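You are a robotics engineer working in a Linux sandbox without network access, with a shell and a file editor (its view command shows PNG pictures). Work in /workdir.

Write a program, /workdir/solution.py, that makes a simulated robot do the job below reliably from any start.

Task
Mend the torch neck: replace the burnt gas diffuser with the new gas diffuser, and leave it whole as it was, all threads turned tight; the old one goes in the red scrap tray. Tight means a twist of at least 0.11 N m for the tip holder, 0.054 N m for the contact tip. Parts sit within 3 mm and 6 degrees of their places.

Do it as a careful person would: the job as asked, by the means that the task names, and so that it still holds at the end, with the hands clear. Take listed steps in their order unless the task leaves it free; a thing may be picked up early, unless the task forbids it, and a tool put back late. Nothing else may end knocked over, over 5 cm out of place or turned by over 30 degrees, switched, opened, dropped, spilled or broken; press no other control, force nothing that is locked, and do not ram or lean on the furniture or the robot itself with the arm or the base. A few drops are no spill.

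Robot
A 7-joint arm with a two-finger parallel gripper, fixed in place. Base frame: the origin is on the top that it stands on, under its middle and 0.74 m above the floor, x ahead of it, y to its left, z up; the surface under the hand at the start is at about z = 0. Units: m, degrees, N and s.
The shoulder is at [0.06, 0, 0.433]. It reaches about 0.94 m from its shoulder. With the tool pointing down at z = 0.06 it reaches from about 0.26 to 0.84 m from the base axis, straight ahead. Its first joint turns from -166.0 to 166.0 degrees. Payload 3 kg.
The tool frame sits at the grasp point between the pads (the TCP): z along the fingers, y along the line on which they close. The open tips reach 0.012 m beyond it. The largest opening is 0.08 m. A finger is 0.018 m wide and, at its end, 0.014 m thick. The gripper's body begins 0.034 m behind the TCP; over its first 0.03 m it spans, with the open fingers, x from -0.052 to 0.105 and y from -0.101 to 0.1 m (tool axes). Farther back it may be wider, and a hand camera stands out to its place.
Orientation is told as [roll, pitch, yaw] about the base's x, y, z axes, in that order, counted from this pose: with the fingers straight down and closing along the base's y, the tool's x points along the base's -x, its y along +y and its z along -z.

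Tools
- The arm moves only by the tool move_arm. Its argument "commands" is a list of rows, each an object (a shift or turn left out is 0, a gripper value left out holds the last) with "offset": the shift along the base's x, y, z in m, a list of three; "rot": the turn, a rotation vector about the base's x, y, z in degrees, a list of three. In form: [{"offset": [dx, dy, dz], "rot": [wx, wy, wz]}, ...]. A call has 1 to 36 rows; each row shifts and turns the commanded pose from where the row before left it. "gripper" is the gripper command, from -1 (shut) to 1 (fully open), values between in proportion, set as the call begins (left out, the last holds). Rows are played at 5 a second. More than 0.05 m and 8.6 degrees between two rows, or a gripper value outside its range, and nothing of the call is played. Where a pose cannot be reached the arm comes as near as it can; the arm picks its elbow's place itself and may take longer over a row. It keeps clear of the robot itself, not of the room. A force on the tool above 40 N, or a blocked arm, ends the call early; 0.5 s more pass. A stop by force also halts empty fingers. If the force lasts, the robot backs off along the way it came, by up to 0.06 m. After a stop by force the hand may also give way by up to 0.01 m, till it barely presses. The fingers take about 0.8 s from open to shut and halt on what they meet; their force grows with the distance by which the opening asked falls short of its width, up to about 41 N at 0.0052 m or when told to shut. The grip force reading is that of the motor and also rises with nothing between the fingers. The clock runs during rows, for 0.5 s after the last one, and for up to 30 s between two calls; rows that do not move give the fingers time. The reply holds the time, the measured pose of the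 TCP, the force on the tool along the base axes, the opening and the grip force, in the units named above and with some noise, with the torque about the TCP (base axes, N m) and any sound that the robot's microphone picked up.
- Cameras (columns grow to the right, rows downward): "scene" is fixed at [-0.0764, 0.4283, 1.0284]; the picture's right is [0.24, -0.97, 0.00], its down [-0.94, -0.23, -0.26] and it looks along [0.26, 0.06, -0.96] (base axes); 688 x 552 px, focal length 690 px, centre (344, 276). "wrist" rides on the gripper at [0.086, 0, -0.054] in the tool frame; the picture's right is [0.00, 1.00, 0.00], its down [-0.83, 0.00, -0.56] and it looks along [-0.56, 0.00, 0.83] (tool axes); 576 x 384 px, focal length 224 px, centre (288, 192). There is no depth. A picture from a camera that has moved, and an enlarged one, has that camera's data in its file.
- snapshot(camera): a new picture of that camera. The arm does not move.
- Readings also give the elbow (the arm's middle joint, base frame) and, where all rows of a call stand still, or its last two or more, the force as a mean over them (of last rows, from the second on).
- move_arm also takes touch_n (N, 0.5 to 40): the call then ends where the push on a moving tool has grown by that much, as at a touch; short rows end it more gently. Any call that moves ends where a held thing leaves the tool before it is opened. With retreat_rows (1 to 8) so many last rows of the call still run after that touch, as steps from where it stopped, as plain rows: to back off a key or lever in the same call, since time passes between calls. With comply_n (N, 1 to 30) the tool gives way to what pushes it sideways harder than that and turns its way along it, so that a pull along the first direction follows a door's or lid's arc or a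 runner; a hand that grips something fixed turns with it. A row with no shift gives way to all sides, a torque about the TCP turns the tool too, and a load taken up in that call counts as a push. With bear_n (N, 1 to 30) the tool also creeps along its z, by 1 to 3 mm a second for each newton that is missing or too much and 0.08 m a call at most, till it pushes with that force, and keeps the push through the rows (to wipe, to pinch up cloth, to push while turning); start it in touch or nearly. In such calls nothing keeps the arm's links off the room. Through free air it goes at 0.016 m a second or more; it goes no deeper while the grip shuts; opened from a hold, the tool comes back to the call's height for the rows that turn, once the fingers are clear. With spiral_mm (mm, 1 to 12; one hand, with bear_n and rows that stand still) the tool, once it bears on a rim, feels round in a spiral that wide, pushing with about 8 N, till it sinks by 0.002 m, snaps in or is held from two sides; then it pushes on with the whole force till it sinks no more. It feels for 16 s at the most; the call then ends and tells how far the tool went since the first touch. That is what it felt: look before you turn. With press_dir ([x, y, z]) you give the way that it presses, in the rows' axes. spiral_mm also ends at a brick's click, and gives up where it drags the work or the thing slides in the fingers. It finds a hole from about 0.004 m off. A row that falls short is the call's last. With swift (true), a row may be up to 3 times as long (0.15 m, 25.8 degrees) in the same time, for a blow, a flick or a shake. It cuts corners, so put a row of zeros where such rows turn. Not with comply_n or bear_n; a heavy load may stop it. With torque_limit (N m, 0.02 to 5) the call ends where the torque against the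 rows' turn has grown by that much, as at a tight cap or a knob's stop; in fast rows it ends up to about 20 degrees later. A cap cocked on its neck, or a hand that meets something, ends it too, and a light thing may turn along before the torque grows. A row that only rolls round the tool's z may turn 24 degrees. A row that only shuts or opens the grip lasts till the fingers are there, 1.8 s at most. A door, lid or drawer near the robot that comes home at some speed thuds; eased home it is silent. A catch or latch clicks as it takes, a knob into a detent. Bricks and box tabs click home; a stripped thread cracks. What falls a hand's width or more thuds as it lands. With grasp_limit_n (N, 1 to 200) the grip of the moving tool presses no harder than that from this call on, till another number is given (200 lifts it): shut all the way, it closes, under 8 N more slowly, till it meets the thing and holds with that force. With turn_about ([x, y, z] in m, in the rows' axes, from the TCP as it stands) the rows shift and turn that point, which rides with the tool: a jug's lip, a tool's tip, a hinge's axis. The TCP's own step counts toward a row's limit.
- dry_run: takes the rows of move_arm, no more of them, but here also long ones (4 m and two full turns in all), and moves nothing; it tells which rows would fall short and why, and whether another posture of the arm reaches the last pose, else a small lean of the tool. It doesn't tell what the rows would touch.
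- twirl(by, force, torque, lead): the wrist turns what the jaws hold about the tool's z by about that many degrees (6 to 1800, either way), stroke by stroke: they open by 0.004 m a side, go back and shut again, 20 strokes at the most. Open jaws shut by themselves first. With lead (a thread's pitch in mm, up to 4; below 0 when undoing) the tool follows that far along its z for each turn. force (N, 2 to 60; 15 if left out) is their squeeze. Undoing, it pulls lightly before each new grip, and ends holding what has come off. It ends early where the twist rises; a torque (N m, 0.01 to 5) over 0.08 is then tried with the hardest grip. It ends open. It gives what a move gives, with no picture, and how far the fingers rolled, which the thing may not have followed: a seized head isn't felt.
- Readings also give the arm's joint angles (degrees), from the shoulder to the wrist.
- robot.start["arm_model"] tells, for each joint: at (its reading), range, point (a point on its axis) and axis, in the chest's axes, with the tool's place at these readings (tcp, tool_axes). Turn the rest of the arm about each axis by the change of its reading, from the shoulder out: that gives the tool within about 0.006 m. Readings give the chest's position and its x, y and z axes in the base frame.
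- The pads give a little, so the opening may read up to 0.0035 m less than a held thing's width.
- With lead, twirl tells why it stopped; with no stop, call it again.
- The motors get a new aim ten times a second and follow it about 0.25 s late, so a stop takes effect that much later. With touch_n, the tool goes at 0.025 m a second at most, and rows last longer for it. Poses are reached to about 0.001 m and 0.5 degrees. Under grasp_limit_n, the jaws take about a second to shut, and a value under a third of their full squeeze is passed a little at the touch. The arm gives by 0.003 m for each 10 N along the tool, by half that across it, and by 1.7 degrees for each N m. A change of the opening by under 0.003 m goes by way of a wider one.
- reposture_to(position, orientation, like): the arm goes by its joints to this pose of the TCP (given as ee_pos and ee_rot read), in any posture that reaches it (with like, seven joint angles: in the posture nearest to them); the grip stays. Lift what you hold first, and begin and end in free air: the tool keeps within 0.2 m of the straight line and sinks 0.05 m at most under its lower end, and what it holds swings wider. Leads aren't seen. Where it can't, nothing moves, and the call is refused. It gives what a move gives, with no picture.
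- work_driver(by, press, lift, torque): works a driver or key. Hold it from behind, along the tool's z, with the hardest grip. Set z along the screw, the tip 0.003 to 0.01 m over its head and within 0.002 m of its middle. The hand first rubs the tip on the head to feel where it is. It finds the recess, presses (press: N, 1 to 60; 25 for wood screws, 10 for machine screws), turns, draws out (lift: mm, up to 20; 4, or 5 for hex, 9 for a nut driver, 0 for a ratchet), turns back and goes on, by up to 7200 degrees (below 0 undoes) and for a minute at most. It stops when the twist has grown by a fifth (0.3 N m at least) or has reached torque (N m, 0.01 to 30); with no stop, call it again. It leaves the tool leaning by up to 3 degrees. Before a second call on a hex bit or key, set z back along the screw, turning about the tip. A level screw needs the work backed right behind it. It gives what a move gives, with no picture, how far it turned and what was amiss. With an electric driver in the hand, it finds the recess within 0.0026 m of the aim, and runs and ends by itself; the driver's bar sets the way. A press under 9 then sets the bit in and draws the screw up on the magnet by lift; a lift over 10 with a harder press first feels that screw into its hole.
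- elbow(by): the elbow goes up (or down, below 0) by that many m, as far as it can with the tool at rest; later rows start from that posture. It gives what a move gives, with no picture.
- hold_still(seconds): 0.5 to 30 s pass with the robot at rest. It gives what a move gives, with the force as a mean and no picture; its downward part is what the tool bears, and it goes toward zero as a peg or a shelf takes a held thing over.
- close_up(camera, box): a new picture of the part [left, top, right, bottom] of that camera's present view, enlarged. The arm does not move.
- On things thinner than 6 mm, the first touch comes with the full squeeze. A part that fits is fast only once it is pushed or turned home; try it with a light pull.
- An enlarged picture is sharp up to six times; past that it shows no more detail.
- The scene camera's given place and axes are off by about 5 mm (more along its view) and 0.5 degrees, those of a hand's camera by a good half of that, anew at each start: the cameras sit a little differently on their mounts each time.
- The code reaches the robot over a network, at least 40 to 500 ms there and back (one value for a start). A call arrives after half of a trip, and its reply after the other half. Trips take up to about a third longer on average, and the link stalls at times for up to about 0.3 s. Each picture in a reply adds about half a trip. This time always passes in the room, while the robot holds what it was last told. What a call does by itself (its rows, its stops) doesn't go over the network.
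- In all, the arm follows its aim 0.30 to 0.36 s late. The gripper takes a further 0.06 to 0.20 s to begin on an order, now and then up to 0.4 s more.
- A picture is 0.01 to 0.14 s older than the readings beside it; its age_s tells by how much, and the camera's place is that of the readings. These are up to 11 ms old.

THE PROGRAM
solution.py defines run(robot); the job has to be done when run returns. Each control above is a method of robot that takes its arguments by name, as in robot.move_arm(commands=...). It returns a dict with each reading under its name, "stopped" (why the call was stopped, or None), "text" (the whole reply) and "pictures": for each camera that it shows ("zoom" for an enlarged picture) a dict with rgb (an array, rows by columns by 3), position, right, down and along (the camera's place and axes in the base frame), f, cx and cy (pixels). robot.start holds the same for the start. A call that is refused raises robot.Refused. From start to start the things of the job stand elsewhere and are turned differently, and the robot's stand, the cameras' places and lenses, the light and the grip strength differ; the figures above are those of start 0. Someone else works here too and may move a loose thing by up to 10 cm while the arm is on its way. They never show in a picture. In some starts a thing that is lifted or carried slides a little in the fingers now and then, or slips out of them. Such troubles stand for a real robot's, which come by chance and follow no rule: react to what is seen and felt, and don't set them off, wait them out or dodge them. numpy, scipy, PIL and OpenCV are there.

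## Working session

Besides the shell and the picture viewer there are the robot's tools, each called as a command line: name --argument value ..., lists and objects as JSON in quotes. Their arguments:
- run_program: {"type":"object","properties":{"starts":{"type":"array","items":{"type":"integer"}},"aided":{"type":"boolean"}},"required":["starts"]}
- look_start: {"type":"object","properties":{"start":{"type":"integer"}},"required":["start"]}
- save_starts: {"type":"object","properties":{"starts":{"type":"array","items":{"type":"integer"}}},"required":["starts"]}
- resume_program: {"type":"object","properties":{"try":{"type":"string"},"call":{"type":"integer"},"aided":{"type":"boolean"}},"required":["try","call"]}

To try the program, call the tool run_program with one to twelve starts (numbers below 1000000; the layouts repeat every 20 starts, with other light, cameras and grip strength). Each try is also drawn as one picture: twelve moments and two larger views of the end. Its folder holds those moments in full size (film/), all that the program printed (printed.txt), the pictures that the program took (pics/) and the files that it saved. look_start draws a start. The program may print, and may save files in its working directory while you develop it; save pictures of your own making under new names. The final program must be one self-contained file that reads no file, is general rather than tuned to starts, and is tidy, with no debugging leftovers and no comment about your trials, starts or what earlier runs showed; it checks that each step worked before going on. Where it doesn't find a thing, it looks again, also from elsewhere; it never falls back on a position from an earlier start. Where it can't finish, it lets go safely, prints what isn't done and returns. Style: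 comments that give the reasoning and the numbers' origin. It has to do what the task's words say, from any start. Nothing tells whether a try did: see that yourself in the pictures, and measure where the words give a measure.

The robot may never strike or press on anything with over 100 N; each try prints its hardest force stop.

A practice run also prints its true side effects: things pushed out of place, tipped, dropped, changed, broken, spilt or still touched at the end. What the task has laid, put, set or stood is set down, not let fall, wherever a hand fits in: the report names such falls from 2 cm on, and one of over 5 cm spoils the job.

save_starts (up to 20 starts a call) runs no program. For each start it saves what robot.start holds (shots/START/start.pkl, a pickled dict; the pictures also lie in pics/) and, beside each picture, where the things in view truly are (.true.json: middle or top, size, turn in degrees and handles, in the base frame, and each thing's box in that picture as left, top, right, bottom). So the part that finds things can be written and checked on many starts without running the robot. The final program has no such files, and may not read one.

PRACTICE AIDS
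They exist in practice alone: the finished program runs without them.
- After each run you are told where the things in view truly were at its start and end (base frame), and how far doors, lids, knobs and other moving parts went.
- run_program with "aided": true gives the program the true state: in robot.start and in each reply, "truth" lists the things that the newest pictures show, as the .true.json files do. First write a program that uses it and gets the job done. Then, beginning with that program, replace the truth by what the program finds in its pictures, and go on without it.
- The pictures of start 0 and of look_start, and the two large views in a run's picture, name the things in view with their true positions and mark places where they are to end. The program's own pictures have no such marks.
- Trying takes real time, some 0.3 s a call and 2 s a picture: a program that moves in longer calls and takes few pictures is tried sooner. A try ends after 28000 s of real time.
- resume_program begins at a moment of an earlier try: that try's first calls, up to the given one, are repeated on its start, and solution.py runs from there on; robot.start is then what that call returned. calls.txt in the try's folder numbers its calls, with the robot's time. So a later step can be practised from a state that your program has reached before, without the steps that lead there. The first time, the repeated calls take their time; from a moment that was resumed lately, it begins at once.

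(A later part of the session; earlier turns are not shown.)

```bash
cd /workdir; cat work/src/f_job.py work/src/z_dev.py
```

```text
# ---------------------------------------------------------------- the job

# The holder's thread: 1.25 mm a turn, four turns deep. A stroke is whole sixths of a turn, to meet the flats again.
PITCH, THREAD_DEPTH, STROKE = 0.00125, 0.005, 240.0
# Room between jaw and part when open.
JAW_PLAY = 0.006

Hold = namedtuple('Hold', 'foot axis')


def upright_lean(hold):
    """The tool's lean at which the held part is upright."""
    return float(np.degrees(np.arctan2(hold.axis[0], -hold.axis[2])))


class Mender(Workplace):
    """Handles the parts. While one is in the hand, hold tells its foot and axis in tool axes."""

    hold = None

    # ---- gripping and letting go

    def grip(self, part, widths=None):
        arm = self.arm
        arm.shut()
        low, high = widths or (part.width - 0.0025, part.width + 0.0025)
        if not low < arm.width < high:
            raise Trouble(f'the jaws did not get the {part.name}')
        # The jaws centre the part between them; along them it stays where it was seen.
        keep = np.array([1, 0, 1])
        self.hold = Hold((part.foot - arm.p) @ arm.axes * keep, unit(part.axis @ arm.axes * keep))
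        self.load = part.points(*self.hold)
        part.foot, arm.holding = None, True

    def release(self, part):
        arm = self.arm
        part.foot, part.axis = arm.p + arm.axes @ self.hold.foot, arm.axes @ self.hold.axis
        self.hold, self.load = None, np.zeros((1, 3))
        arm.open(part.width + 2 * JAW_PLAY)

    def holding_pose(self, foot, yaw, pitch=0.0):
        """The pose that puts the held part's foot there."""
        pose = Pose(foot, yaw, pitch)
        return pose.moved(-pose.axes @ self.hold.foot)

    def crowding(self, part, pose, solids):
        """A cost for what hand and open fingers lack of a comfortable clearance; None if they would touch."""
        if overreach(pose) or overreach(pose.moved(0.05 * UP)):
            return None
        hand = hand_gap(pose, solids)
        fingers = min(finger_gap(pose, part.width + play, solids) for play in (0, 2 * JAW_PLAY))
        if hand < 0.003 or fingers < 0.0005:
            return None
        return 3000 * (max(0.012 - hand, 0) + 2 * max(0.005 - fingers, 0))

    # ---- taking parts from the bench

    def grasp(self, part, yaw, pitch, aside=0.0):
        """The pose that grips the part, with the fingertips 0.0015 m over its floor at the least."""
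        pose = Pose(part.foot + (part.grip if part.axis[2] > 0.5 else part.lying_grip) * part.axis, yaw, pitch)
        tips = finger_points(0.0) @ pose.axes[2] + pose.p[2]
        floor = self.floor((part.foot + part.axis * part.height / 2)[None])[0]
        return pose.moved(max(floor + 0.0015 - tips.min(), 0) * UP + aside * heading(yaw))

    def standing_lean(self, part, hold):
        """The lean nearest to upright at which hand and camera clear the bench, if the part then stays up."""
        for tilt in range(0, part.steady + 1, 5):
            pitch = upright_lean(hold) - tilt * np.sign(upright_lean(hold))
            heights = Pose(None, 0.0, pitch).axes[2]
            if (HAND @ heights).min() - (part.points(*hold) @ heights).min() > 0.005 and abs(pitch) < 80:
                return pitch
        return None

    def grasps(self, part):
        """Options for gripping: upright if possible. A lying part is gripped with a lean towards its top end, so
        that the opposite lean stands it up; failing that it is gripped anyhow, to be laid down in the open."""
        solids, options = self.solids(part), []
        standing = part.axis[2] > 0.5
        yaws = yaws_like(self.arm.aim.yaw, part.foot, 10) if standing else yaws_like(bearing(part.axis), part.foot, 180)
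        pitches = (0, 10, -10, 20, -20, 30, 40) if standing else range(-20, 46, 5)
        for yaw, pitch, aside in product(yaws, pitches, (0, -0.003, 0.003) if standing else (0,)):
            pose = self.grasp(part, yaw, pitch, aside)
            cost = self.crowding(part, pose, solids)
            if cost is not None:
                cost += self.turning_cost(yaw) + 1000 * abs(aside)
                if standing:
                    cost += 10 * (pitch != 0) + abs(pitch) / 2
                else:
                    lean = self.standing_lean(part, Hold((part.foot - pose.p) @ pose.axes, part.axis @ pose.axes))
                    cost += 100 + abs(pitch) if lean is None else abs(lean) / 2
                options.append((cost, pose))
        return options

    def take_from_bench(self, part):
        """Looks at the part from just above, since it may have been moved meanwhile, and grips it if it is there."""
        arm = self.arm
        back = VIEW_GAP + max(part.height - part.grip, 0) * part.axis[2]
        arm.open(part.width + 2 * JAW_PLAY)
        pose = self.approach(self.grasps(part), lambda pose: pose.moved(-back * pose.axes[:, 2]))
        foot, axis, wide = part.foot, part.axis, self.snap()
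        if not self.recognise(part, wide, [foot + axis * [1, 1, 0] * part.height / 2]):
            self.spot(part, wide, foot, 0.15)
            raise Trouble(f'the {part.name} is not where it was')
        if part.height < 0.02 and part.axis @ axis < 0:
            part.foot, part.axis = part.foot + part.height * part.axis, -part.axis
        if part.axis @ axis < 0.9 or np.linalg.norm(part.foot - foot) > 0.015:
            raise Trouble(f'the {part.name} is not where it was')
        turn = 0.0 if axis[2] > 0.5 else wrap(bearing(part.axis) - bearing(axis))
        options = [(self.crowding(part, near, self.solids(part)), near) for near in
                   (self.grasp(part, pose.yaw + turn, pose.pitch, aside) for aside in (0, -0.003, 0.003))]
        options = [(cost + 3 * (number > 0), near) for number, (cost, near) in enumerate(options) if cost is not None]
        if not options:
            raise Trouble(f'the {part.name} needs another grip')
        pose = min(options, key=lambda option: option[0])[1]
        arm.go(pose.moved(-(back - 0.01) * pose.axes[:, 2]))
        if arm.go(pose, step=0.004, rest=1, touch_n=5) and np.linalg.norm(arm.p - pose.p) > 0.003:
            raise Trouble(f'the fingers met something beside the {part.name}')
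        self.grip(part, None if axis[2] > 0.5 else (0.007, part.width + 0.003))
        arm.shift(0.04, step=0.02)

    # ---- setting parts down

    def settings(self, part, place, pitches, cost=0.0):
        """Options for setting the held part down with its middle over that place."""
        solids, options = self.solids(), []
        middle = self.hold.foot + self.hold.axis * part.height / 2
        lowest = np.vstack([self.load, finger_points(part.width)])
        for yaw, pitch in product(yaws_like(self.arm.aim.yaw, place, 20), pitches):
            pose = Pose(at_height(place, self.floor(place[None])[0]), yaw, pitch)
            pose = pose.moved(-pose.axes @ middle * [1, 1, 0] - (lowest @ pose.axes[2]).min() * UP)
            crowding = self.crowding(part, pose.moved(0.001 * UP), solids)
            if crowding is not None:
                options.append((cost + crowding + self.turning_cost(yaw) + abs(pitch - pitches[0]) / 2, pose))
        return options

    def lower(self, part, pose):
        """Feels down at 0.01 m/s, which overshoots a touch by about 10 N, lets go, and looks at the part."""
        arm = self.arm
        if not arm.go(pose.moved(-0.012 * UP), step=0.002, touch_n=3):
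            raise Trouble(f'nothing was felt under the {part.name}')
        self.release(part)
        place = part.foot + part.axis * part.height / 2
        top = part.points(part.foot, part.axis)[:, 2].max()
        arm.go(arm.aim._replace(p=at_height(arm.aim.p, top + VIEW_GAP)), step=0.02, rest=1)
        self.recognise(part, self.snap(), [at_height(place, self.floor(place[None])[0])])

    def parking_places(self):
        """Bare bench near the torch, best first: 0.05 m from everything for the fingers, 0.12 m from anything tall
        for the palm, and 0.15 m from wherever the palm has to come down later."""
        places = patch(self.torch, 0.4, 0.02)
        places = np.column_stack([places, np.zeros(len(places))])
        around = places[:, None] + np.array([0.05 * heading(angle) for angle in range(0, 360, 45)])
        bare = np.max([picture.at(picture.colours['bench'], around) for picture, _ in self.overviews], axis=0).min(axis=1)
        span = np.linalg.norm((places - SHOULDER)[:, :2], axis=1)
        places = places[(bare > 0.5) & (span > 0.36) & (span < 0.66)]
        solids = self.solids() + PEDESTAL
        room = [solid.distance(places + height * UP) - need for solid in solids for height, need in ((0.003, 0.05), (0.05, 0.12))
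                if height < 0.01 or solid.top > 0.04]
        room += [np.linalg.norm(places[:, :2] - other[:2], axis=1) - 0.15
                 for other in [self.places[TRAY]] + [part.foot for part in self.parts if part.foot is not None]]
        cost = np.linalg.norm(places - self.torch, axis=1) - 5 * np.minimum(np.min(room, axis=0), 0)
        return places[np.argsort(cost)]

    def park(self, part):
        """Stands the held part on the bench; if the grip does not allow that, lays it down, top end to the robot."""
        pitch = self.standing_lean(part, self.hold)
        options = []
        for rank, place in enumerate(self.parking_places()[:60:12]):
            if pitch is not None:
                options += self.settings(part, place, [pitch], 3 * rank)
            else:
                lying = upright_lean(self.hold) - 90 * np.sign(upright_lean(self.hold))
                options += [(cost + 30 * (pose.axes @ self.hold.axis) @ unit(place), pose)
                            for cost, pose in self.settings(part, place, [lying], 3 * rank)]
        self.lower(part, self.approach(options, lambda pose: pose.moved(0.025 * UP)))

    def scrap(self, part):
        """Sets the held part down in the tray, after a look at whether the tray is still where it was."""
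        for _ in range(3):
            tray = self.places[TRAY]
            lean = upright_lean(self.hold) if abs(upright_lean(self.hold)) < 45 else self.arm.aim.pitch
            options = [option for offset in box((0, -0.03, 0.03), (0, -0.015, 0.015), (0,)) for option in
                       self.settings(part, placed(offset, tray, tray[2]), [lean + tilt for tilt in (0, 12, -12, 24)],
                                     200 * np.linalg.norm(offset))]
            pose = self.approach(options, lambda pose: pose.moved(0.11 * UP))
            seen, score = TRAY.find([self.snap()], tray, 0.15)
            for point, turn in self.viewpoints(at_height(tray, 0)):
                if score < 0.2:
                    seen, score = TRAY.find([self.overview(point, turn)], tray, 0.3)
            if score < 0.2:
                break
            self.places[TRAY] = seen
            if np.linalg.norm(self.arm.p - pose.p) < 0.12 and np.linalg.norm((seen - tray)[:2]) < 0.006:
                self.arm.shift(-0.085, step=0.02, touch_n=10)
                return self.lower(part, pose)
        raise Trouble('the scrap tray is not where it was')

    def in_tray(self, part):
        return self.covers(TRAY, (part.foot + part.axis * part.height / 2)[None], (0.06, 0.043))[0]

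    # ---- work on the torch

    def stroke_yaws(self, yaw):
        """The first and last yaw of a stroke, whole sixths of a turn from this one."""
        first = yaws_like(yaw, self.torch, 60)[0]
        return first, first + STROKE

    def regrip(self, part, yaw):
        """Opens, rolls to that yaw and grips the part again where it is now."""
        self.release(part)
        part.foot, part.axis = at_height(self.torch, part.foot[2]), UP
        level_pose = Pose(part.foot + part.grip * UP, self.arm.aim.yaw, 0.0)
        self.arm.play([level_pose] + self.arm.line(level_pose, level_pose._replace(yaw=yaw), turn=24))
        self.grip(part)

    def screw(self, degrees, pace, press=0.0, **options):
        """Turns the held holder about the torch's axis, following its thread; tells whether a twist stopped it."""
        arm = self.arm
        foot = at_height(self.torch, (arm.p + arm.axes @ self.hold.foot)[2] - press)
        turns = np.linspace(0, degrees, int(np.ceil(abs(degrees) / pace)) + 1)
        return arm.play([self.holding_pose(foot + turn / 360 * PITCH * UP, arm.aim.yaw + turn) for turn in turns], **options)

    def unscrew(self, part):
        """Undoes stroke by stroke, until the holder follows a lift of 0.003 m (about 10 N while it is still fast)."""
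        arm = self.arm
        first, _ = self.stroke_yaws(arm.aim.yaw)
        for _ in range(10):
            self.screw(first + STROKE - arm.aim.yaw, 24)
            height = arm.p[2]
            if height + (arm.axes @ self.hold.foot)[2] > part.seat + THREAD_DEPTH - 0.001:
                arm.shift(0.003, rest=1)
                if arm.p[2] - height > 0.0018:
                    return
                arm.shift(-0.003)
            self.regrip(part, first)
        raise Trouble('the tip holder does not come off')

    def clear_height(self, part):
        """The height of what is on the torch under that part."""
        return max([STEM_TOP] + [other.foot[2] + other.height for other in self.parts
                                 if other is not part and self.on_torch(other)])

    def take_from_torch(self, part):
        arm = self.arm
        yaws = yaws_like(arm.aim.yaw, self.torch, 30)
        if part is self.holder:
            # As it comes, the holder has two flats square to the torch's plate at a yaw of 30 degrees from it.
            yaws = self.stroke_yaws(self.places[TORCH][2] + 30)[:1]
        arm.open(part.width + 2 * JAW_PLAY)
        back = self.clear_height(None) + 0.03 - part.foot[2] - part.grip
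        pose = self.approach([(self.turning_cost(yaw), Pose(part.foot + part.grip * UP, yaw, 0.0)) for yaw in yaws],
                             lambda pose: pose.moved(back * UP))
        if arm.go(pose, step=0.005, rest=1, touch_n=8):
            raise Trouble(f'the fingers met something over the {part.name}')
        self.grip(part)
        if part is self.holder:
            self.unscrew(part)
        # Slowly at first: the nozzle's push fit lets go at about 10 N.
        arm.shift(0.012, step=0.002)
        arm.go(self.holding_pose(at_height(self.torch, self.clear_height(part) + 0.025), arm.aim.yaw), step=0.01)

    def thread_on(self, part, depth, force, yaws):
        """Lowers the held part over the stem until its foot is at that height and it is pushed with that force.
        Where it meets a rim on the way, it feels round for the opening."""
        arm = self.arm
        rise = self.clear_height(part) + 0.025 - depth
        pose = self.approach([(self.turning_cost(yaw), self.holding_pose(at_height(self.torch, depth), yaw)) for yaw in yaws],
                             lambda pose: pose.moved(rise * UP))
        for _ in range(4):
            goal = arm.aim._replace(p=at_height(arm.aim.p, pose.p[2] - 0.01))
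            touched = arm.go(goal, step=0.002, touch_n=6)
            if touched and arm.p[2] - pose.p[2] < 0.012 and force > 6:
                arm.go(goal, step=0.001, touch_n=force)
            if arm.p[2] - pose.p[2] < 0.0025 or 'snap' in arm.reply['text']:
                return
            height = arm.p[2]
            arm.play([arm.aim] * 5, bear_n=8, spiral_mm=4)
            arm.take_over()
            if arm.p[2] > height - 0.001:
                break
        if arm.p[2] - pose.p[2] > 0.012 or part is self.holder:
            arm.go(pose.moved(rise * UP), step=0.004)
            raise Trouble(f'the {part.name} does not go on')

    def fit(self, part):
        self.thread_on(part, part.seat, 16 if part is self.nozzle else 6, yaws_like(self.arm.aim.yaw, self.torch, 30))
        self.leave_on_torch(part)

    def leave_on_torch(self, part):
        self.release(part)
        self.arm.go(self.arm.aim._replace(p=at_height(self.arm.aim.p, self.clear_height(None) + 0.03)), step=0.01)
        self.look_at_torch(part)

    def screw_on(self, part):
        """Runs the holder in until it seats, and tightens it and then its tip."""
        arm = self.arm
        last = bearing(self.torch - SHOULDER) + YAW_RANGE[1] - 10
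        self.thread_on(part, part.seat + THREAD_DEPTH, 6, [last, last - 25, last - 50])
        last = arm.aim.yaw
        for stroke in range(10):
            # The thread takes with a jolt, and the seat is six strokes in. A stop comes 0.3 s late: slow down for it.
            if stroke < 5:
                self.screw(-STROKE, 24, 0.0015 * (stroke == 0))
            elif self.screw(-STROKE, 8, torque_limit=0.06):
                break
            self.regrip(part, last)
        else:
            raise Trouble('the tip holder does not seat')
        for limit in (0.13, 0.18):
            self.regrip(part, self.stroke_yaws(arm.aim.yaw)[0] + 120)
            self.holder_tight |= self.screw(-50, 2, torque_limit=limit)
        self.leave_on_torch(part)

    def tighten_tip(self):
        arm, holder = self.arm, self.holder
        arm.open(0.012 + 2 * JAW_PLAY)
        pose = self.approach([(0, Pose(holder.foot + 0.042 * UP, bearing(self.torch) + 90, 0.0))], lambda pose: pose.moved(0.04 * UP))
        arm.go(pose, step=0.005, rest=1, touch_n=8)
        arm.shut()
        tight = arm.go(pose._replace(yaw=pose.yaw - 70), turn=2, torque_limit=0.11)
        arm.open(0.012 + 2 * JAW_PLAY)
        arm.shift(0.04, step=0.01)
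        if not tight:
            raise Trouble('the contact tip does not get tight')

    def seated(self, part):
        return self.on_torch(part) and abs(part.foot[2] - part.seat) < 0.002 and (part is not self.holder or self.holder_tight)

    # ---- the whole

    def bring(self, part, put, arrived):
        """Takes the part from wherever it is and puts it, until it is seen to have arrived. After a trouble the
        part is set down if still in hand, or looked for if not, and the work starts over from there."""
        near = self.torch
        for _ in range(10):
            try:
                if self.hold:
                    self.park(part)
                if part.foot is None:
                    self.search(part, near)
                if arrived(part):
                    return
                (self.take_from_torch if self.on_torch(part) else self.take_from_bench)(part)
                # Only a part that was gripped upright goes onto the torch; another is stood up first.
                (put if put == self.scrap or abs(upright_lean(self.hold)) < 3 else self.park)(part)
                near = self.arm.p
            except Lost:
                raise
            except Trouble as trouble:
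                print(f'{part.name}: {trouble}')
                near = self.arm.p
                self.get_clear(part, trouble)
        raise Trouble(f'the {part.name} could not be handled')

    def get_clear(self, part, trouble):
        arm = self.arm
        if self.hold and not arm.holding:
            self.hold, self.load = None, np.zeros((1, 3))
            self.robot.hold_still(seconds=2)
        elif self.hold and np.linalg.norm((arm.p - self.torch)[:2]) < 0.01 and (arm.p + arm.axes @ self.hold.foot)[2] < self.clear_height(part):
            self.release(part)
            part.foot = None
        if not self.hold:
            arm.open(part.width + 2 * JAW_PLAY)
        arm.go(within_reach(arm.aim.moved(-0.06 * arm.axes[:, 2])), step=0.01)

    def mend(self):
        self.holder_tight = False
        self.survey()
        self.search(self.new, self.torch)
        for part in (self.nozzle, self.holder, self.ring):
            self.bring(part, self.park, lambda part: not self.on_torch(part))
        self.bring(self.burnt, self.scrap, self.in_tray)
        for part in (self.new, self.ring):
            self.bring(part, self.fit, self.seated)
        self.bring(self.holder, self.screw_on, self.seated)
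        self.tighten_tip()
        self.bring(self.nozzle, self.fit, self.seated)
        self.arm.shift(0.08)


def run(robot):
    Mender(robot).mend()
    print('done')


import json, functools, time
np.set_printoptions(precision=4,suppress=True,linewidth=200)
LOG=[]; NAMES={'nozzle':'gas nozzle','tip holder':'tip holder','spatter ring':'spatter ring','burnt diffuser':'burnt gas diffuser','new diffuser':'new gas diffuser'}
HALF={'nozzle':.0485,'tip holder':.013,'spatter ring':.0045,'burnt diffuser':.008,'new diffuser':.008}
OUT=open('trace.txt','w')
def say(*a): print(*a,file=OUT,flush=True)
class Spy:
    def __init__(s,r): s._r=r; s.start=r.start; s.Refused=r.Refused; s.T={}; s.last=r.start; s.job=None; s.tag=''; s.n=0; s.inhand=None; s.note(r.start)
    def note(s,r):
        for t in r.get('truth',[]):
            o=s.T.get(t['name']); k='centre' if 'centre' in t else 'top'
            if o and k in o and np.linalg.norm(np.subtract(o[k],t[k]))>.008 and np.linalg.norm(np.subtract(t[k],s.last['ee_pos']))>.06 and not (s.job and s.job.hold): say('   MOVED',t['name'],o[k],t[k],t.get('tilt'),s.last['time_s'])
            s.T[t['name']]=t
        j=s.job
        if j and j.hold and getattr(s,'part',None) and NAMES[s.part.name] in [t['name'] for t in r.get('truth',[])] and 'ee_pos' in r:
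            t=s.T[NAMES[s.part.name]]; A=Rotation.from_euler('xyz',r['ee_rot'],degrees=True).as_matrix()@TOOL_DOWN
            d=((np.array(t['centre'])-r['ee_pos'])@A-j.hold.foot-j.hold.axis*HALF[s.part.name])*1000
            if s.inhand is None or np.abs(d-s.inhand).max()>1.6: say('     inhand' if s.inhand is None else '   SLID',s.part.name,d.round(1),'tilt',t['tilt'],'w',r['grip_width'],r['time_s']); s.inhand=d
        elif not (j and j.hold): s.inhand=None
    def __getattr__(s,n):
        def f(**k):
            s.n+=1
            try: r=getattr(s._r,n)(**k)
            except s.Refused as e: say('  REFUSED',n,e); raise
            if 'ee_pos' in r: s.last=r
            s.note(r)
            if r['stopped'] or 'out of reach' in r['text'] or 'heard' in r or 'fall short' in r['text'] or 'spiral_mm' in k:
                say('    !',s.n,n,{a:b for a,b in k.items() if a not in('commands','like')},r.get('time_s'),r.get('ee_pos'),r.get('ee_rot'),'F',r.get('force'),'Tz',r.get('ft_torque',[0]*3)[2],'w',r.get('grip_width'),(r['stopped'] or '')[:70],r.get('heard',''),[l[:230] for l in r['text'].split('\n') if 'short' in l or 'spiral' in l])
            if r.get('pictures'):
                LOG.append(dict(tag=s.tag,kind=n,p=s.last['ee_pos'],rot=s.last['ee_rot'],w=s.last['grip_width'],err=s.job.camera_error.tolist(),places={f.colour:p.tolist() for f,p in s.job.places.items()},hold=s.__dict__.get('hold'),truth=list(s.T.values()))); json.dump(LOG,open('log.json','w'))
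            return r
        return f
def traced(cls,name,after=None):
    inner=getattr(cls,name)
    @functools.wraps(inner)
    def f(self,*a,**k):
        spy=self.robot; part=a[0] if a and isinstance(a[0],Part) else None; old=spy.tag
        spy.tag=name+(':'+part.name if part else '')
        if part and name in('grip',): spy.part=part
        if name not in('grip','recognise'): say(f"[{spy.n} t={spy.last['time_s']}]",spy.tag)
        try: r=inner(self,*a,**k)
        except Trouble as e: say('   TROUBLE in',name,e); raise
        finally: spy.tag=old
        if after: after(self,part,r)
        return r
    setattr(cls,name,f)
def seen(self,part,r):
    t=self.robot.T.get(NAMES[part.name])
    e=None if part.foot is None or t is None else ((part.foot+part.axis*HALF[part.name]-t['centre'])*1000).round(1)
    say('     seen',part.name,r,part.foot,'' if part.axis[2]>.99 else part.axis,'err',e,'scores',[round(x,2) for x in SC],'' if t is None or r else (t['centre'],t['tilt'])); SC.clear()
def laid(self,part,r):
    T=self.robot.T; SC.clear()
    say('     camera',self.camera_error*1000,{f.colour:p.round(4).tolist() for f,p in self.places.items()},[(n,T[n].get('centre',T[n].get('top')),T[n]['yaw']) for n in('gas nozzle','red scrap tray','leaflet') if n in T])
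SC=[]
_fit=Part.fit
def fit_(self,*a,**k):
    r=_fit(self,*a,**k); SC.append(r.score); return r
Part.fit=fit_
_match=Part.match
def match_(self,p,f,a,blur):
    r=_match(self,p,f,a,blur)
    if blur==2.0 and len(f)>100: SC.append(float(r.max()))
    return r
Part.match=match_
for n in 'find_torch search take_from_bench park scrap take_from_torch unscrew thread_on screw_on tighten_tip grip'.split(): traced(Mender,n)
traced(Mender,'recognise',seen); traced(Mender,'look_at_torch',seen); traced(Mender,'calibrate',laid)
_app=Mender.approach
def app_(self,*a,**k):
    r=_app(self,*a,**k)
    if self.hold:
        spy=self.robot; old=spy.tag; spy.tag='inhand:'+spy.part.name; spy.hold=[x.tolist() for x in self.hold]
        spy.close_up(camera='wrist',box=[168,70,408,384]); spy.tag=old
    return r
Mender.approach=app_
_init=Mender.__init__
def init_(self,robot): _init(self,robot); robot.job=self
Mender.__init__=init_
_run=run
def run(robot):
    _run(Spy(robot))
```

```bash
cd /workdir; cat work/lib.py work/data.py work/t_hand.py work/t_hand3.py work/tr.sh work/mont.py; ls runs; nproc
```

```text
import sys; sys.path.insert(0,'/workdir/work')
from data import *
import os
exec(''.join(open('/workdir/work/src/'+f).read() for f in ('a_head.py','c_arm.py','d_room.py','b_sight.py','b_parts.py') if os.path.exists('/workdir/work/src/'+f)))
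def axes_of(rot): return Rotation.from_euler('xyz',rot,degrees=True).as_matrix()@TOOL_DOWN
def hulls(e):
    A=axes_of(e['rot']); p=np.array(e['p']); F=finger_points(e['w']); 
    H=[F[F[:,1]>0],F[F[:,1]<0],box((-.05,.02),(-.1,.1),(-.04,-.045))]
    pad=box(*[(-.002,.002)]*3)
    return [(h[:,None]+pad).reshape(-1,3)@A.T+p for h in H]
def pic(f,e=None,off=np.zeros(3)):
    c=load(f)
    if e is None or f.endswith('scene.png'): return Picture(c)
    return Picture(c,axes_of(e['rot'])@off,hulls(e))
def rgb(p): return np.clip(np.exp(p.log)-6,0,255).astype(np.uint8)[:,:,::-1].copy()
def dots(im,p,P,col=(0,255,255)):
    for u,v in p.pixels(P).reshape(-1,2):
        if abs(u)<3000 and abs(v)<3000: cv2.circle(im,(int(round(u)),int(round(v))),1,col,-1)
def sheet(ims,cols,sc=1,out='/workdir/work/a.png'):
    h=max(i.shape[0] for i in ims); w=max(i.shape[1] for i in ims)
    M=np.zeros((h*((len(ims)+cols-1)//cols),w*cols,3),np.uint8)
    for k,i in enumerate(ims): M[k//cols*h:k//cols*h+i.shape[0],k%cols*w:k%cols*w+i.shape[1]]=i
    cv2.imwrite(out,cv2.resize(M,None,fx=sc,fy=sc,interpolation=cv2.INTER_AREA))
def draw(im,p,part,foot,axis,col=(0,255,255)):
    m,s=part.outline(np.array([foot],float),np.array([axis],float),p.eye)
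    for a,b in zip(p.pixels(m[0]-s[0]*.25),p.pixels(m[0]+s[0]*.25)):
        if np.linalg.norm(a-b)>0: cv2.line(im,tuple((a*8).round().astype(int)),tuple((b*8).round().astype(int)),col,1,cv2.LINE_AA,3)
def ppm(p,P): return p.focal/np.linalg.norm(P-p.eye)
def stand(p,part,guess,reach,step=.002):
    k=ppm(p,guess); z=guess[2]
    return climb(lambda q,share: part.match(p,np.column_stack([q,0*q[:,0]+z]),UP,k*max(.0012*share,.00025)),patch(guess,reach,step),np.array([step,step]))
NOZ,HOLD,RING,OLD,NEW=torch_parts()
def floor_of(t):
    T=at_height(t['gas nozzle']['centre'],0) if 'tip holder' not in t else at_height(t['contact tip']['centre'],0); u=t['contact tip' if 'contact tip' in t else 'gas nozzle']['yaw']+180
    def floor(q):
        l=(np.column_stack([q,0*q[:,0]])-T)@spin(u)
        return np.where((abs(l[:,0]+.237)<.145)&(abs(l[:,1])<.035),.014,np.where((abs(l[:,0]-.0485)<.089)&(abs(l[:,1])<.044),.006,0.))
    return floor,T
import json,glob,numpy as np,sys,pickle
sys.path.insert(0,'/workdir/work')
from geo import load
def shots(pattern,tag=None,kind=None,cam=None):
    """yields (file, log entry, truth dict)"""
    for r in sorted(glob.glob('/workdir/runs/'+pattern)):
        try: L=json.load(open(r+'/log.json'))
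        except Exception: continue
        P=[p for p in sorted(glob.glob(r+'/pics/*.png'),key=lambda p:int(p.split('/')[-1].split('_')[0])) if not p.split('/')[-1].startswith('000_')]
        for f,e in zip(P,L):
            if (tag is None or e['tag']==tag) and (cam is None or f.endswith(cam+'.png')):
                yield f,e,{t['name']:t for t in e['truth']}
from lib import *
import re
NAMES={'nozzle':'gas nozzle','tip holder':'tip holder','spatter ring':'spatter ring','burnt diffuser':'burnt gas diffuser','new diffuser':'new gas diffuser'}
HALF={'nozzle':.0485,'tip holder':.013,'spatter ring':.0045,'burnt diffuser':.008,'new diffuser':.008}
PARTS={p.name:p for p in (NOZ,HOLD,RING,OLD,NEW)}
def inhand(pattern):
    for f,e,t in shots(pattern):
        if e['tag'].startswith('inhand:'):
            n=e['tag'][7:]; A=axes_of(e['rot']); tt=t.get(NAMES[n])
            d=None if tt is None else ((np.array(tt['centre'])-e['p'])@A-e['hold'][0]-np.array(e['hold'][1])*HALF[n])*1000
            yield f,e,PARTS[n],d,(tt or {}).get('tilt')
if __name__=='__main__':
    ims=[];seen={}
    for f,e,part,d,tilt in inhand('025_*'):
        big=d is not None and np.abs(d).max()>2
        seen[part.name]=seen.get(part.name,0)+(not big)
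        if big or seen[part.name]<2:
            p=pic(f,e,np.array(e['err'])); im=rgb(p); A=axes_of(e['rot'])
            draw(im,p,part,A@e['hold'][0]+e['p'],A@e['hold'][1])
            cv2.putText(im,f"{f.split('/')[3][4:]} {None if d is None else d.round(1)} {tilt}",(2,14),0,.45,(255,255,255),1); ims.append(im)
    print(len(ims),ims[0].shape); sheet(ims[:18],6,.9)
from t_hand import *
def fit_in_hand(part,picture,p,A,foot,axis):
    at=foot-axis*(foot@axis); long=part.height>.03
    def posed(q):
        axes=Rotation.from_euler('y',q[:,1:2],degrees=True).apply(axis)
        return p+(at+(foot@axis-q[:,:1])*axes+q[:,2:]*[0,1,0])@A.T,axes@A.T
    sharp=picture.focal/.1
    seeds=np.array(list(product(np.arange(-.002,part.height-part.grip+.013,.002),range(-40,41,4) if long else (0,),(0,))))
    q,score=climb(lambda q,share: part.match(picture,*posed(q),sharp*max(.001*share,.00025)),seeds,[.0015,3*long,.0006])
    return score,q
R={}
for f,e,part,d,tilt in inhand('025_*'):
    p=pic(f,e,np.array(e['err'])); A=axes_of(e['rot']); foot,axis=map(np.array,e['hold'])
    p.visible[:]=1
    s,q=fit_in_hand(part,p,np.array(e['p']),A,foot,axis)
    R.setdefault(part.name,[]).append(f"{s:.2f}:{q[0]*1000:.1f}({d[2]:.1f})"+(f"/{q[1]:.0f}({tilt})" if part.height>.03 else ''))
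for k,v in R.items(): print(k,' '.join(v))
#!/bin/bash
# compact trace
sed -e 's/stopped in row \([0-9]*\): the force on the tool changed by as much as was ask/row \1 touch/' -e 's/stopped in row \([0-9]*\): the torque grew by the amount asked.*/row \1 twist/' -e "s/the force on the tool passed its limit at 40 N.*/FORCE40/" -e 's/ move_arm//' -e 's/None None None F None Tz 0 w None//' "$1/trace.txt" | cut -c1-230
import sys
from PIL import Image
out=sys.argv[1]; cols=int(sys.argv[2]); sc=float(sys.argv[3]); fs=sys.argv[4:]
ims=[Image.open(f).convert('RGB') for f in fs]
ims=[i.resize((int(i.width*sc),int(i.height*sc)),Image.LANCZOS) for i in ims]
w=max(i.width for i in ims);h=max(i.height for i in ims)
M=Image.new('RGB',(w*cols,h*((len(ims)+cols-1)//cols)))
for k,i in enumerate(ims): M.paste(i,((k%cols)*w,(k//cols)*h))
M.save(out)
002_start1
003_start7
004_start7
005_start7
006_start7
007_start7
008_start7
009_start7
010_start7
011_start7
012_start7
013_start7
014_start7
015_start7
016_start7
017_start7
018_start7
019_start7
020_start7
021_start0
021_start1
021_start2
022_start10
022_start11
022_start12
022_start13
022_start14
022_start15
022_start3
022_start4
022_start5
022_start6
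022_start8
022_start9
023_start0
023_start13
023_start7
023_start8
024_start8
025_start1
025_start10
025_start11
025_start12
025_start14
025_start2
025_start3
025_start4
025_start5
025_start6
025_start8
025_start9
026_start8
027_start8
2
```

```bash
cd /workdir; ls shots/0 shots/0/pics; python work/mont.py work/a.png 3 0.75 shots/0/pics/000_scene.png shots/2/pics/000_scene.png shots/8/pics/000_scene.png shots/9/pics/000_scene.png shots/10/pics/000_scene.png shots/11/pics/000_scene.png; work/tr.sh runs/025_start1 | head -120
```

```text
shots/0:
pics
start.pkl

shots/0/pics:
000_scene.json
000_scene.png
000_scene.true.json
000_wrist.json
000_wrist.png
000_wrist.true.json
[0 t=0.0] find_torch
[17 t=49.3] calibrate
     camera [0.8596 1.9684 2.1293] {'teal': [0.2395, 0.4993, 89.5978], 'red': [0.1615, 0.7205, 285.527], 'tan': [0.2406, 0.2649, 89.6825], 'white': [0.5046, 0.6428, 262.9514]} [('gas nozzle', [0.24, 0.5, 0.133], -90.0), ('red scra
[29 t=87.0] search:new diffuser
     seen new diffuser True [0.2034 0.3129 0.0234] [0.9998 0.0223 0.    ] err [-128.6   96.1   15.4] scores [0.23, 0.55, 0.26, 0.53, 0.22, 0.6, 0.22, 0.53, 0.29, 0.39, 0.19, 0.39] 
[38 t=93.5] take_from_torch:nozzle
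     inhand nozzle [ 1.  -0.3  0.4] tilt 0 w 0.0257 110.3
    ! 44 {} 110.3 [0.2395, 0.4995, 0.1659] [-0.2, 0.0, -165.1] F [-0.6, 1.0, -1.1] Tz 0.03 w 0.0257  pop []
[45 t=113.2] park:nozzle
    ! 49 {'touch_n': 3} 120.8 [0.0801, 0.4984, 0.0712] [-0.1, 0.0, -165.2] F [0.1, 0.1, -2.4] Tz 0.0 w 0.0257 row 16 touch  []
     seen nozzle True [0.0811 0.4983 0.    ]  err [ 0.1 -0.7 -0.5] scores [0.78, 0.28] 
[53 t=124.2] take_from_torch:tip holder
[58 t=138.0] unscrew:tip holder
[92 t=204.4] park:tip holder
     inhand tip holder [-0.5  0.6  1.7] tilt 0 w 0.0147 211.5
    ! 96 {'touch_n': 3} 211.5 [0.3813, 0.4607, 0.0298] [0.0, 0.3, -120.5] F [-0.6, 0.6, 0.7] Tz -0.03 w 0.0147 row 14 touch  []
     seen tip holder True [0.3794 0.4574 0.    ]  err [-1.6 -1.6  0. ] scores [0.7, 0.29] 
[100 t=214.3] take_from_torch:spatter ring
[107 t=226.8] park:spatter ring
     inhand spatter ring [ 1.2  0.1 -0.8] tilt 0 w 0.0181 234.6
    ! 111 {'touch_n': 3} 234.6 [0.3585, 0.3003, 0.0126] [0.1, 0.0, -120.5] F [-0.2, 0.3, 0.3] Tz -0.04 w 0.0181 row 15 touch  []
     seen spatter ring True [0.3585 0.3006 0.    ]  err [-0.5 -0.4 -0.5] scores [0.66, 0.45] 
[115 t=237.7] take_from_torch:burnt diffuser
[122 t=250.8] scrap:burnt diffuser
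     inhand burnt diffuser [ 1.5  0.3 -0.2] tilt 0 w 0.0182 263.1
    ! 128 {'touch_n': 3} 266.8 [0.161, 0.7251, 0.0184] [-0.3, -0.1, -100.7] F [-0.4, 0.8, 1.0] Tz 0.0 w 0.0182 row 15 touch  []
     seen burnt diffuser True [0.16  0.723 0.004]  err [-1. -1.  0.] scores [0.71, 0.5] 
[132 t=269.9] take_from_bench:new diffuser
     seen new diffuser False None  err None scores [0.23, 0.49] ([0.34, 0.217, 0.008], 0)
     seen new diffuser False None  err None scores [] ([0.34, 0.217, 0.008], 0)
   TROUBLE in take_from_bench the new diffuser is not where it was
[140 t=288.5] search:new diffuser
     seen new diffuser True [0.3413 0.2174 0.    ]  err [1.3 0.4 0. ] scores [0.78, 0.44] 
[144 t=292.0] take_from_bench:new diffuser
     seen new diffuser True [0.3396 0.2162 0.    ]  err [-0.4 -0.8  0. ] scores [0.75, 0.45] 
     inhand new diffuser [-0.5 -0.1 -0.3] tilt 0 w 0.018 316.0
[153 t=316.0] thread_on:new diffuser
    ! 157 {'touch_n': 6} 325.5 [0.2385, 0.4993, 0.1254] [0.7, -0.2, 0.3] F [1.4, 3.2, -1.1] Tz 0.02 w 0.018 row 28 touch  []
    ! 158 {'bear_n': 8, 'spiral_mm': 4} 333.2 [0.2386, 0.5006, 0.1139] [-0.3, -0.1, -0.2] F [0.6, -1.3, 1.1] Tz 0.0 w 0.018 stopped in row 5: it sank and bears again, or is held from two sides;   []
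    ! 159 {'touch_n': 6} 334.4 [0.2386, 0.5006, 0.1139] [-0.3, -0.1, -0.2] F [-0.1, -0.4, 0.9] Tz -0.03 w 0.018 row 3 touche  []
[161 t=337.9] look_at_torch:new diffuser
     seen new diffuser True [0.2395 0.4993 0.1004]  err [-0.5 -0.7  0.4] scores [0.53] 
[165 t=339.2] take_from_bench:spatter ring
     seen spatter ring True [0.3583 0.3001 0.    ]  err [-0.7 -0.9 -0.5] scores [0.69, 0.54] 
     inhand spatter ring [-0.8 -0.2  0.2] tilt 0 w 0.0179 360.1
[174 t=360.1] thread_on:spatter ring
    ! 178 {'touch_n': 6} 369.3 [0.2382, 0.4997, 0.1295] [0.5, 0.0, -0.2] F [0.7, -0.5, 1.0] Tz 0.01 w 0.0179 row 26 touch  []
[180 t=372.4] look_at_torch:spatter ring
     seen spatter ring True [0.2395 0.4993 0.1178]  err [-0.5 -0.7  1.3] scores [0.49] 
[184 t=373.7] take_from_bench:tip holder
     seen tip holder True [0.3809 0.4585 0.    ]  err [-0.1 -0.5  0. ] scores [0.66, 0.32] 
     inhand tip holder [ 0.2 -0.2  0.1] tilt 0 w 0.0148 394.8
[193 t=394.8] screw_on:tip holder
[193 t=394.8] thread_on:tip holder
    ! 197 {'touch_n': 6} 406.5 [0.2393, 0.4995, 0.1575] [-0.1, 0.0, -155.1] F [-0.3, -3.2, 1.0] Tz 0.01 w 0.0148 row 17 touch  []
     inhand tip holder [ 0.9 -0.2  0.8] tilt 0 w 0.0148 417.8
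     inhand tip holder [ 0.9 -0.  -0.2] tilt 0 w 0.0149 426.5
     inhand tip holder [ 0.8  0.1 -0.2] tilt 0 w 0.0157 434.8
     inhand tip holder [0.9 0.  0.1] tilt 0 w 0.0159 444.5
     inhand tip holder [1.1 0.1 0.4] tilt 0 w 0.0158 457.3
    ! 218 {'torque_limit': 0.06} 457.3 [0.2409, 0.4993, 0.1515] [-0.1, -0.2, -31.7] F [1.5, -0.1, 0.2] Tz -0.02 w 0.0158 row 31 twist
     inhand tip holder [-0.7 -0.1  0.4] tilt 0 w 0.0156 464.9
    ! 222 {'torque_limit': 0.13} 464.9 [0.24, 0.5001, 0.151] [0.2, 0.0, 78.9] F [1.4, -0.3, 0.2] Tz -0.12 w 0.0156 row 7 twist
     inhand tip holder [ 0.1 -0.   1. ] tilt 0 w 0.0147 471.2
    ! 226 {'torque_limit': 0.18} 471.2 [0.2399, 0.5, 0.1524] [-0.1, 0.1, 134.4] F [-0.1, -0.7, 0.2] Tz -0.07 w 0.0147 row 4 twist
[228 t=474.7] look_at_torch:tip holder
     seen tip holder True [0.2395 0.4993 0.1264]  err [-0.5 -0.7  1.4] scores [0.77] 
[232 t=475.9] tighten_tip
    ! 238 {'torque_limit': 0.11} 484.3 [0.2414, 0.4993, 0.1672] [0.0, 0.2, 153.7] F [-1.0, 0.1, 0.7] Tz -0.08 w 0.011 row 3 twist
[240 t=487.2] take_from_bench:nozzle
     seen nozzle True [0.081 0.498 0.   ]  err [-0.  -1.  -0.5] scores [0.79, 0.27] 
     inhand nozzle [-0.2  0.4 -0.4] tilt 0 w 0.0265 507.1
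[249 t=507.1] thread_on:nozzle
    ! 254 {'touch_n': 6} 520.4 [0.2396, 0.5016, 0.1938] [0.2, -0.1, 153.8] F [0.0, -0.4, -2.1] Tz -0.02 w 0.0264 row 8 touche  []
    ! 255 {'bear_n': 8, 'spiral_mm': 4} 533.3 [0.2385, 0.5003, 0.1543] [-0.5, 0.0, 154.1] F [0.9, 0.2, -2.5] Tz -0.01 w 0.0264 stopped in row 5: it sank and bears again, or is held from two sides;  snap []
    ! 256 {'touch_n': 6} 534.5 [0.2387, 0.5007, 0.1542] [-0.1, 0.1, 154.1] F [-0.2, -0.4, -3.4] Tz 0.02 w 0.0264 row 3 touche  []
    ! 257 {'touch_n': 16} 537.0 [0.2391, 0.5007, 0.1534] [0.3, 0.1, 154.1] F [-0.3, 0.5, 0.0] Tz -0.05 w 0.0264 row 9 touche  []
[259 t=540.5] look_at_torch:nozzle
     seen nozzle True [0.2395 0.4993 0.0866]  err [ 0.5 -1.7  2.1] scores [0.77] 
[263 t=541.8] take_from_torch:nozzle
     inhand nozzle [-0.   0.2  2.3] tilt 1 w 0.0266 551.2
    ! 269 {} 551.2 [0.2391, 0.4991, 0.1662] [-0.1, 0.0, 154.1] F [0.0, 0.0, -2.6] Tz -0.01 w 0.0266  pop []
[270 t=554.2] thread_on:nozzle
    ! 275 {'touch_n': 6} 568.7 [0.2387, 0.4999, 0.1602] [0.1, 0.0, 154.1] F [0.3, 0.8, -4.6] Tz -0.04 w 0.0266 row 22 touch  []
    ! 276 {'touch_n': 16} 572.0 [0.24, 0.4997, 0.1552] [0.2, -0.4, 154.3] F [0.6, -0.8, 0.2] Tz -0.01 w 0.0266 row 13 touch snap []
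[278 t=575.5] look_at_torch:nozzle
     seen nozzle True [0.2395 0.4993 0.0842]  err [ 0.5  0.3 -0.3] scores [0.57] 
```

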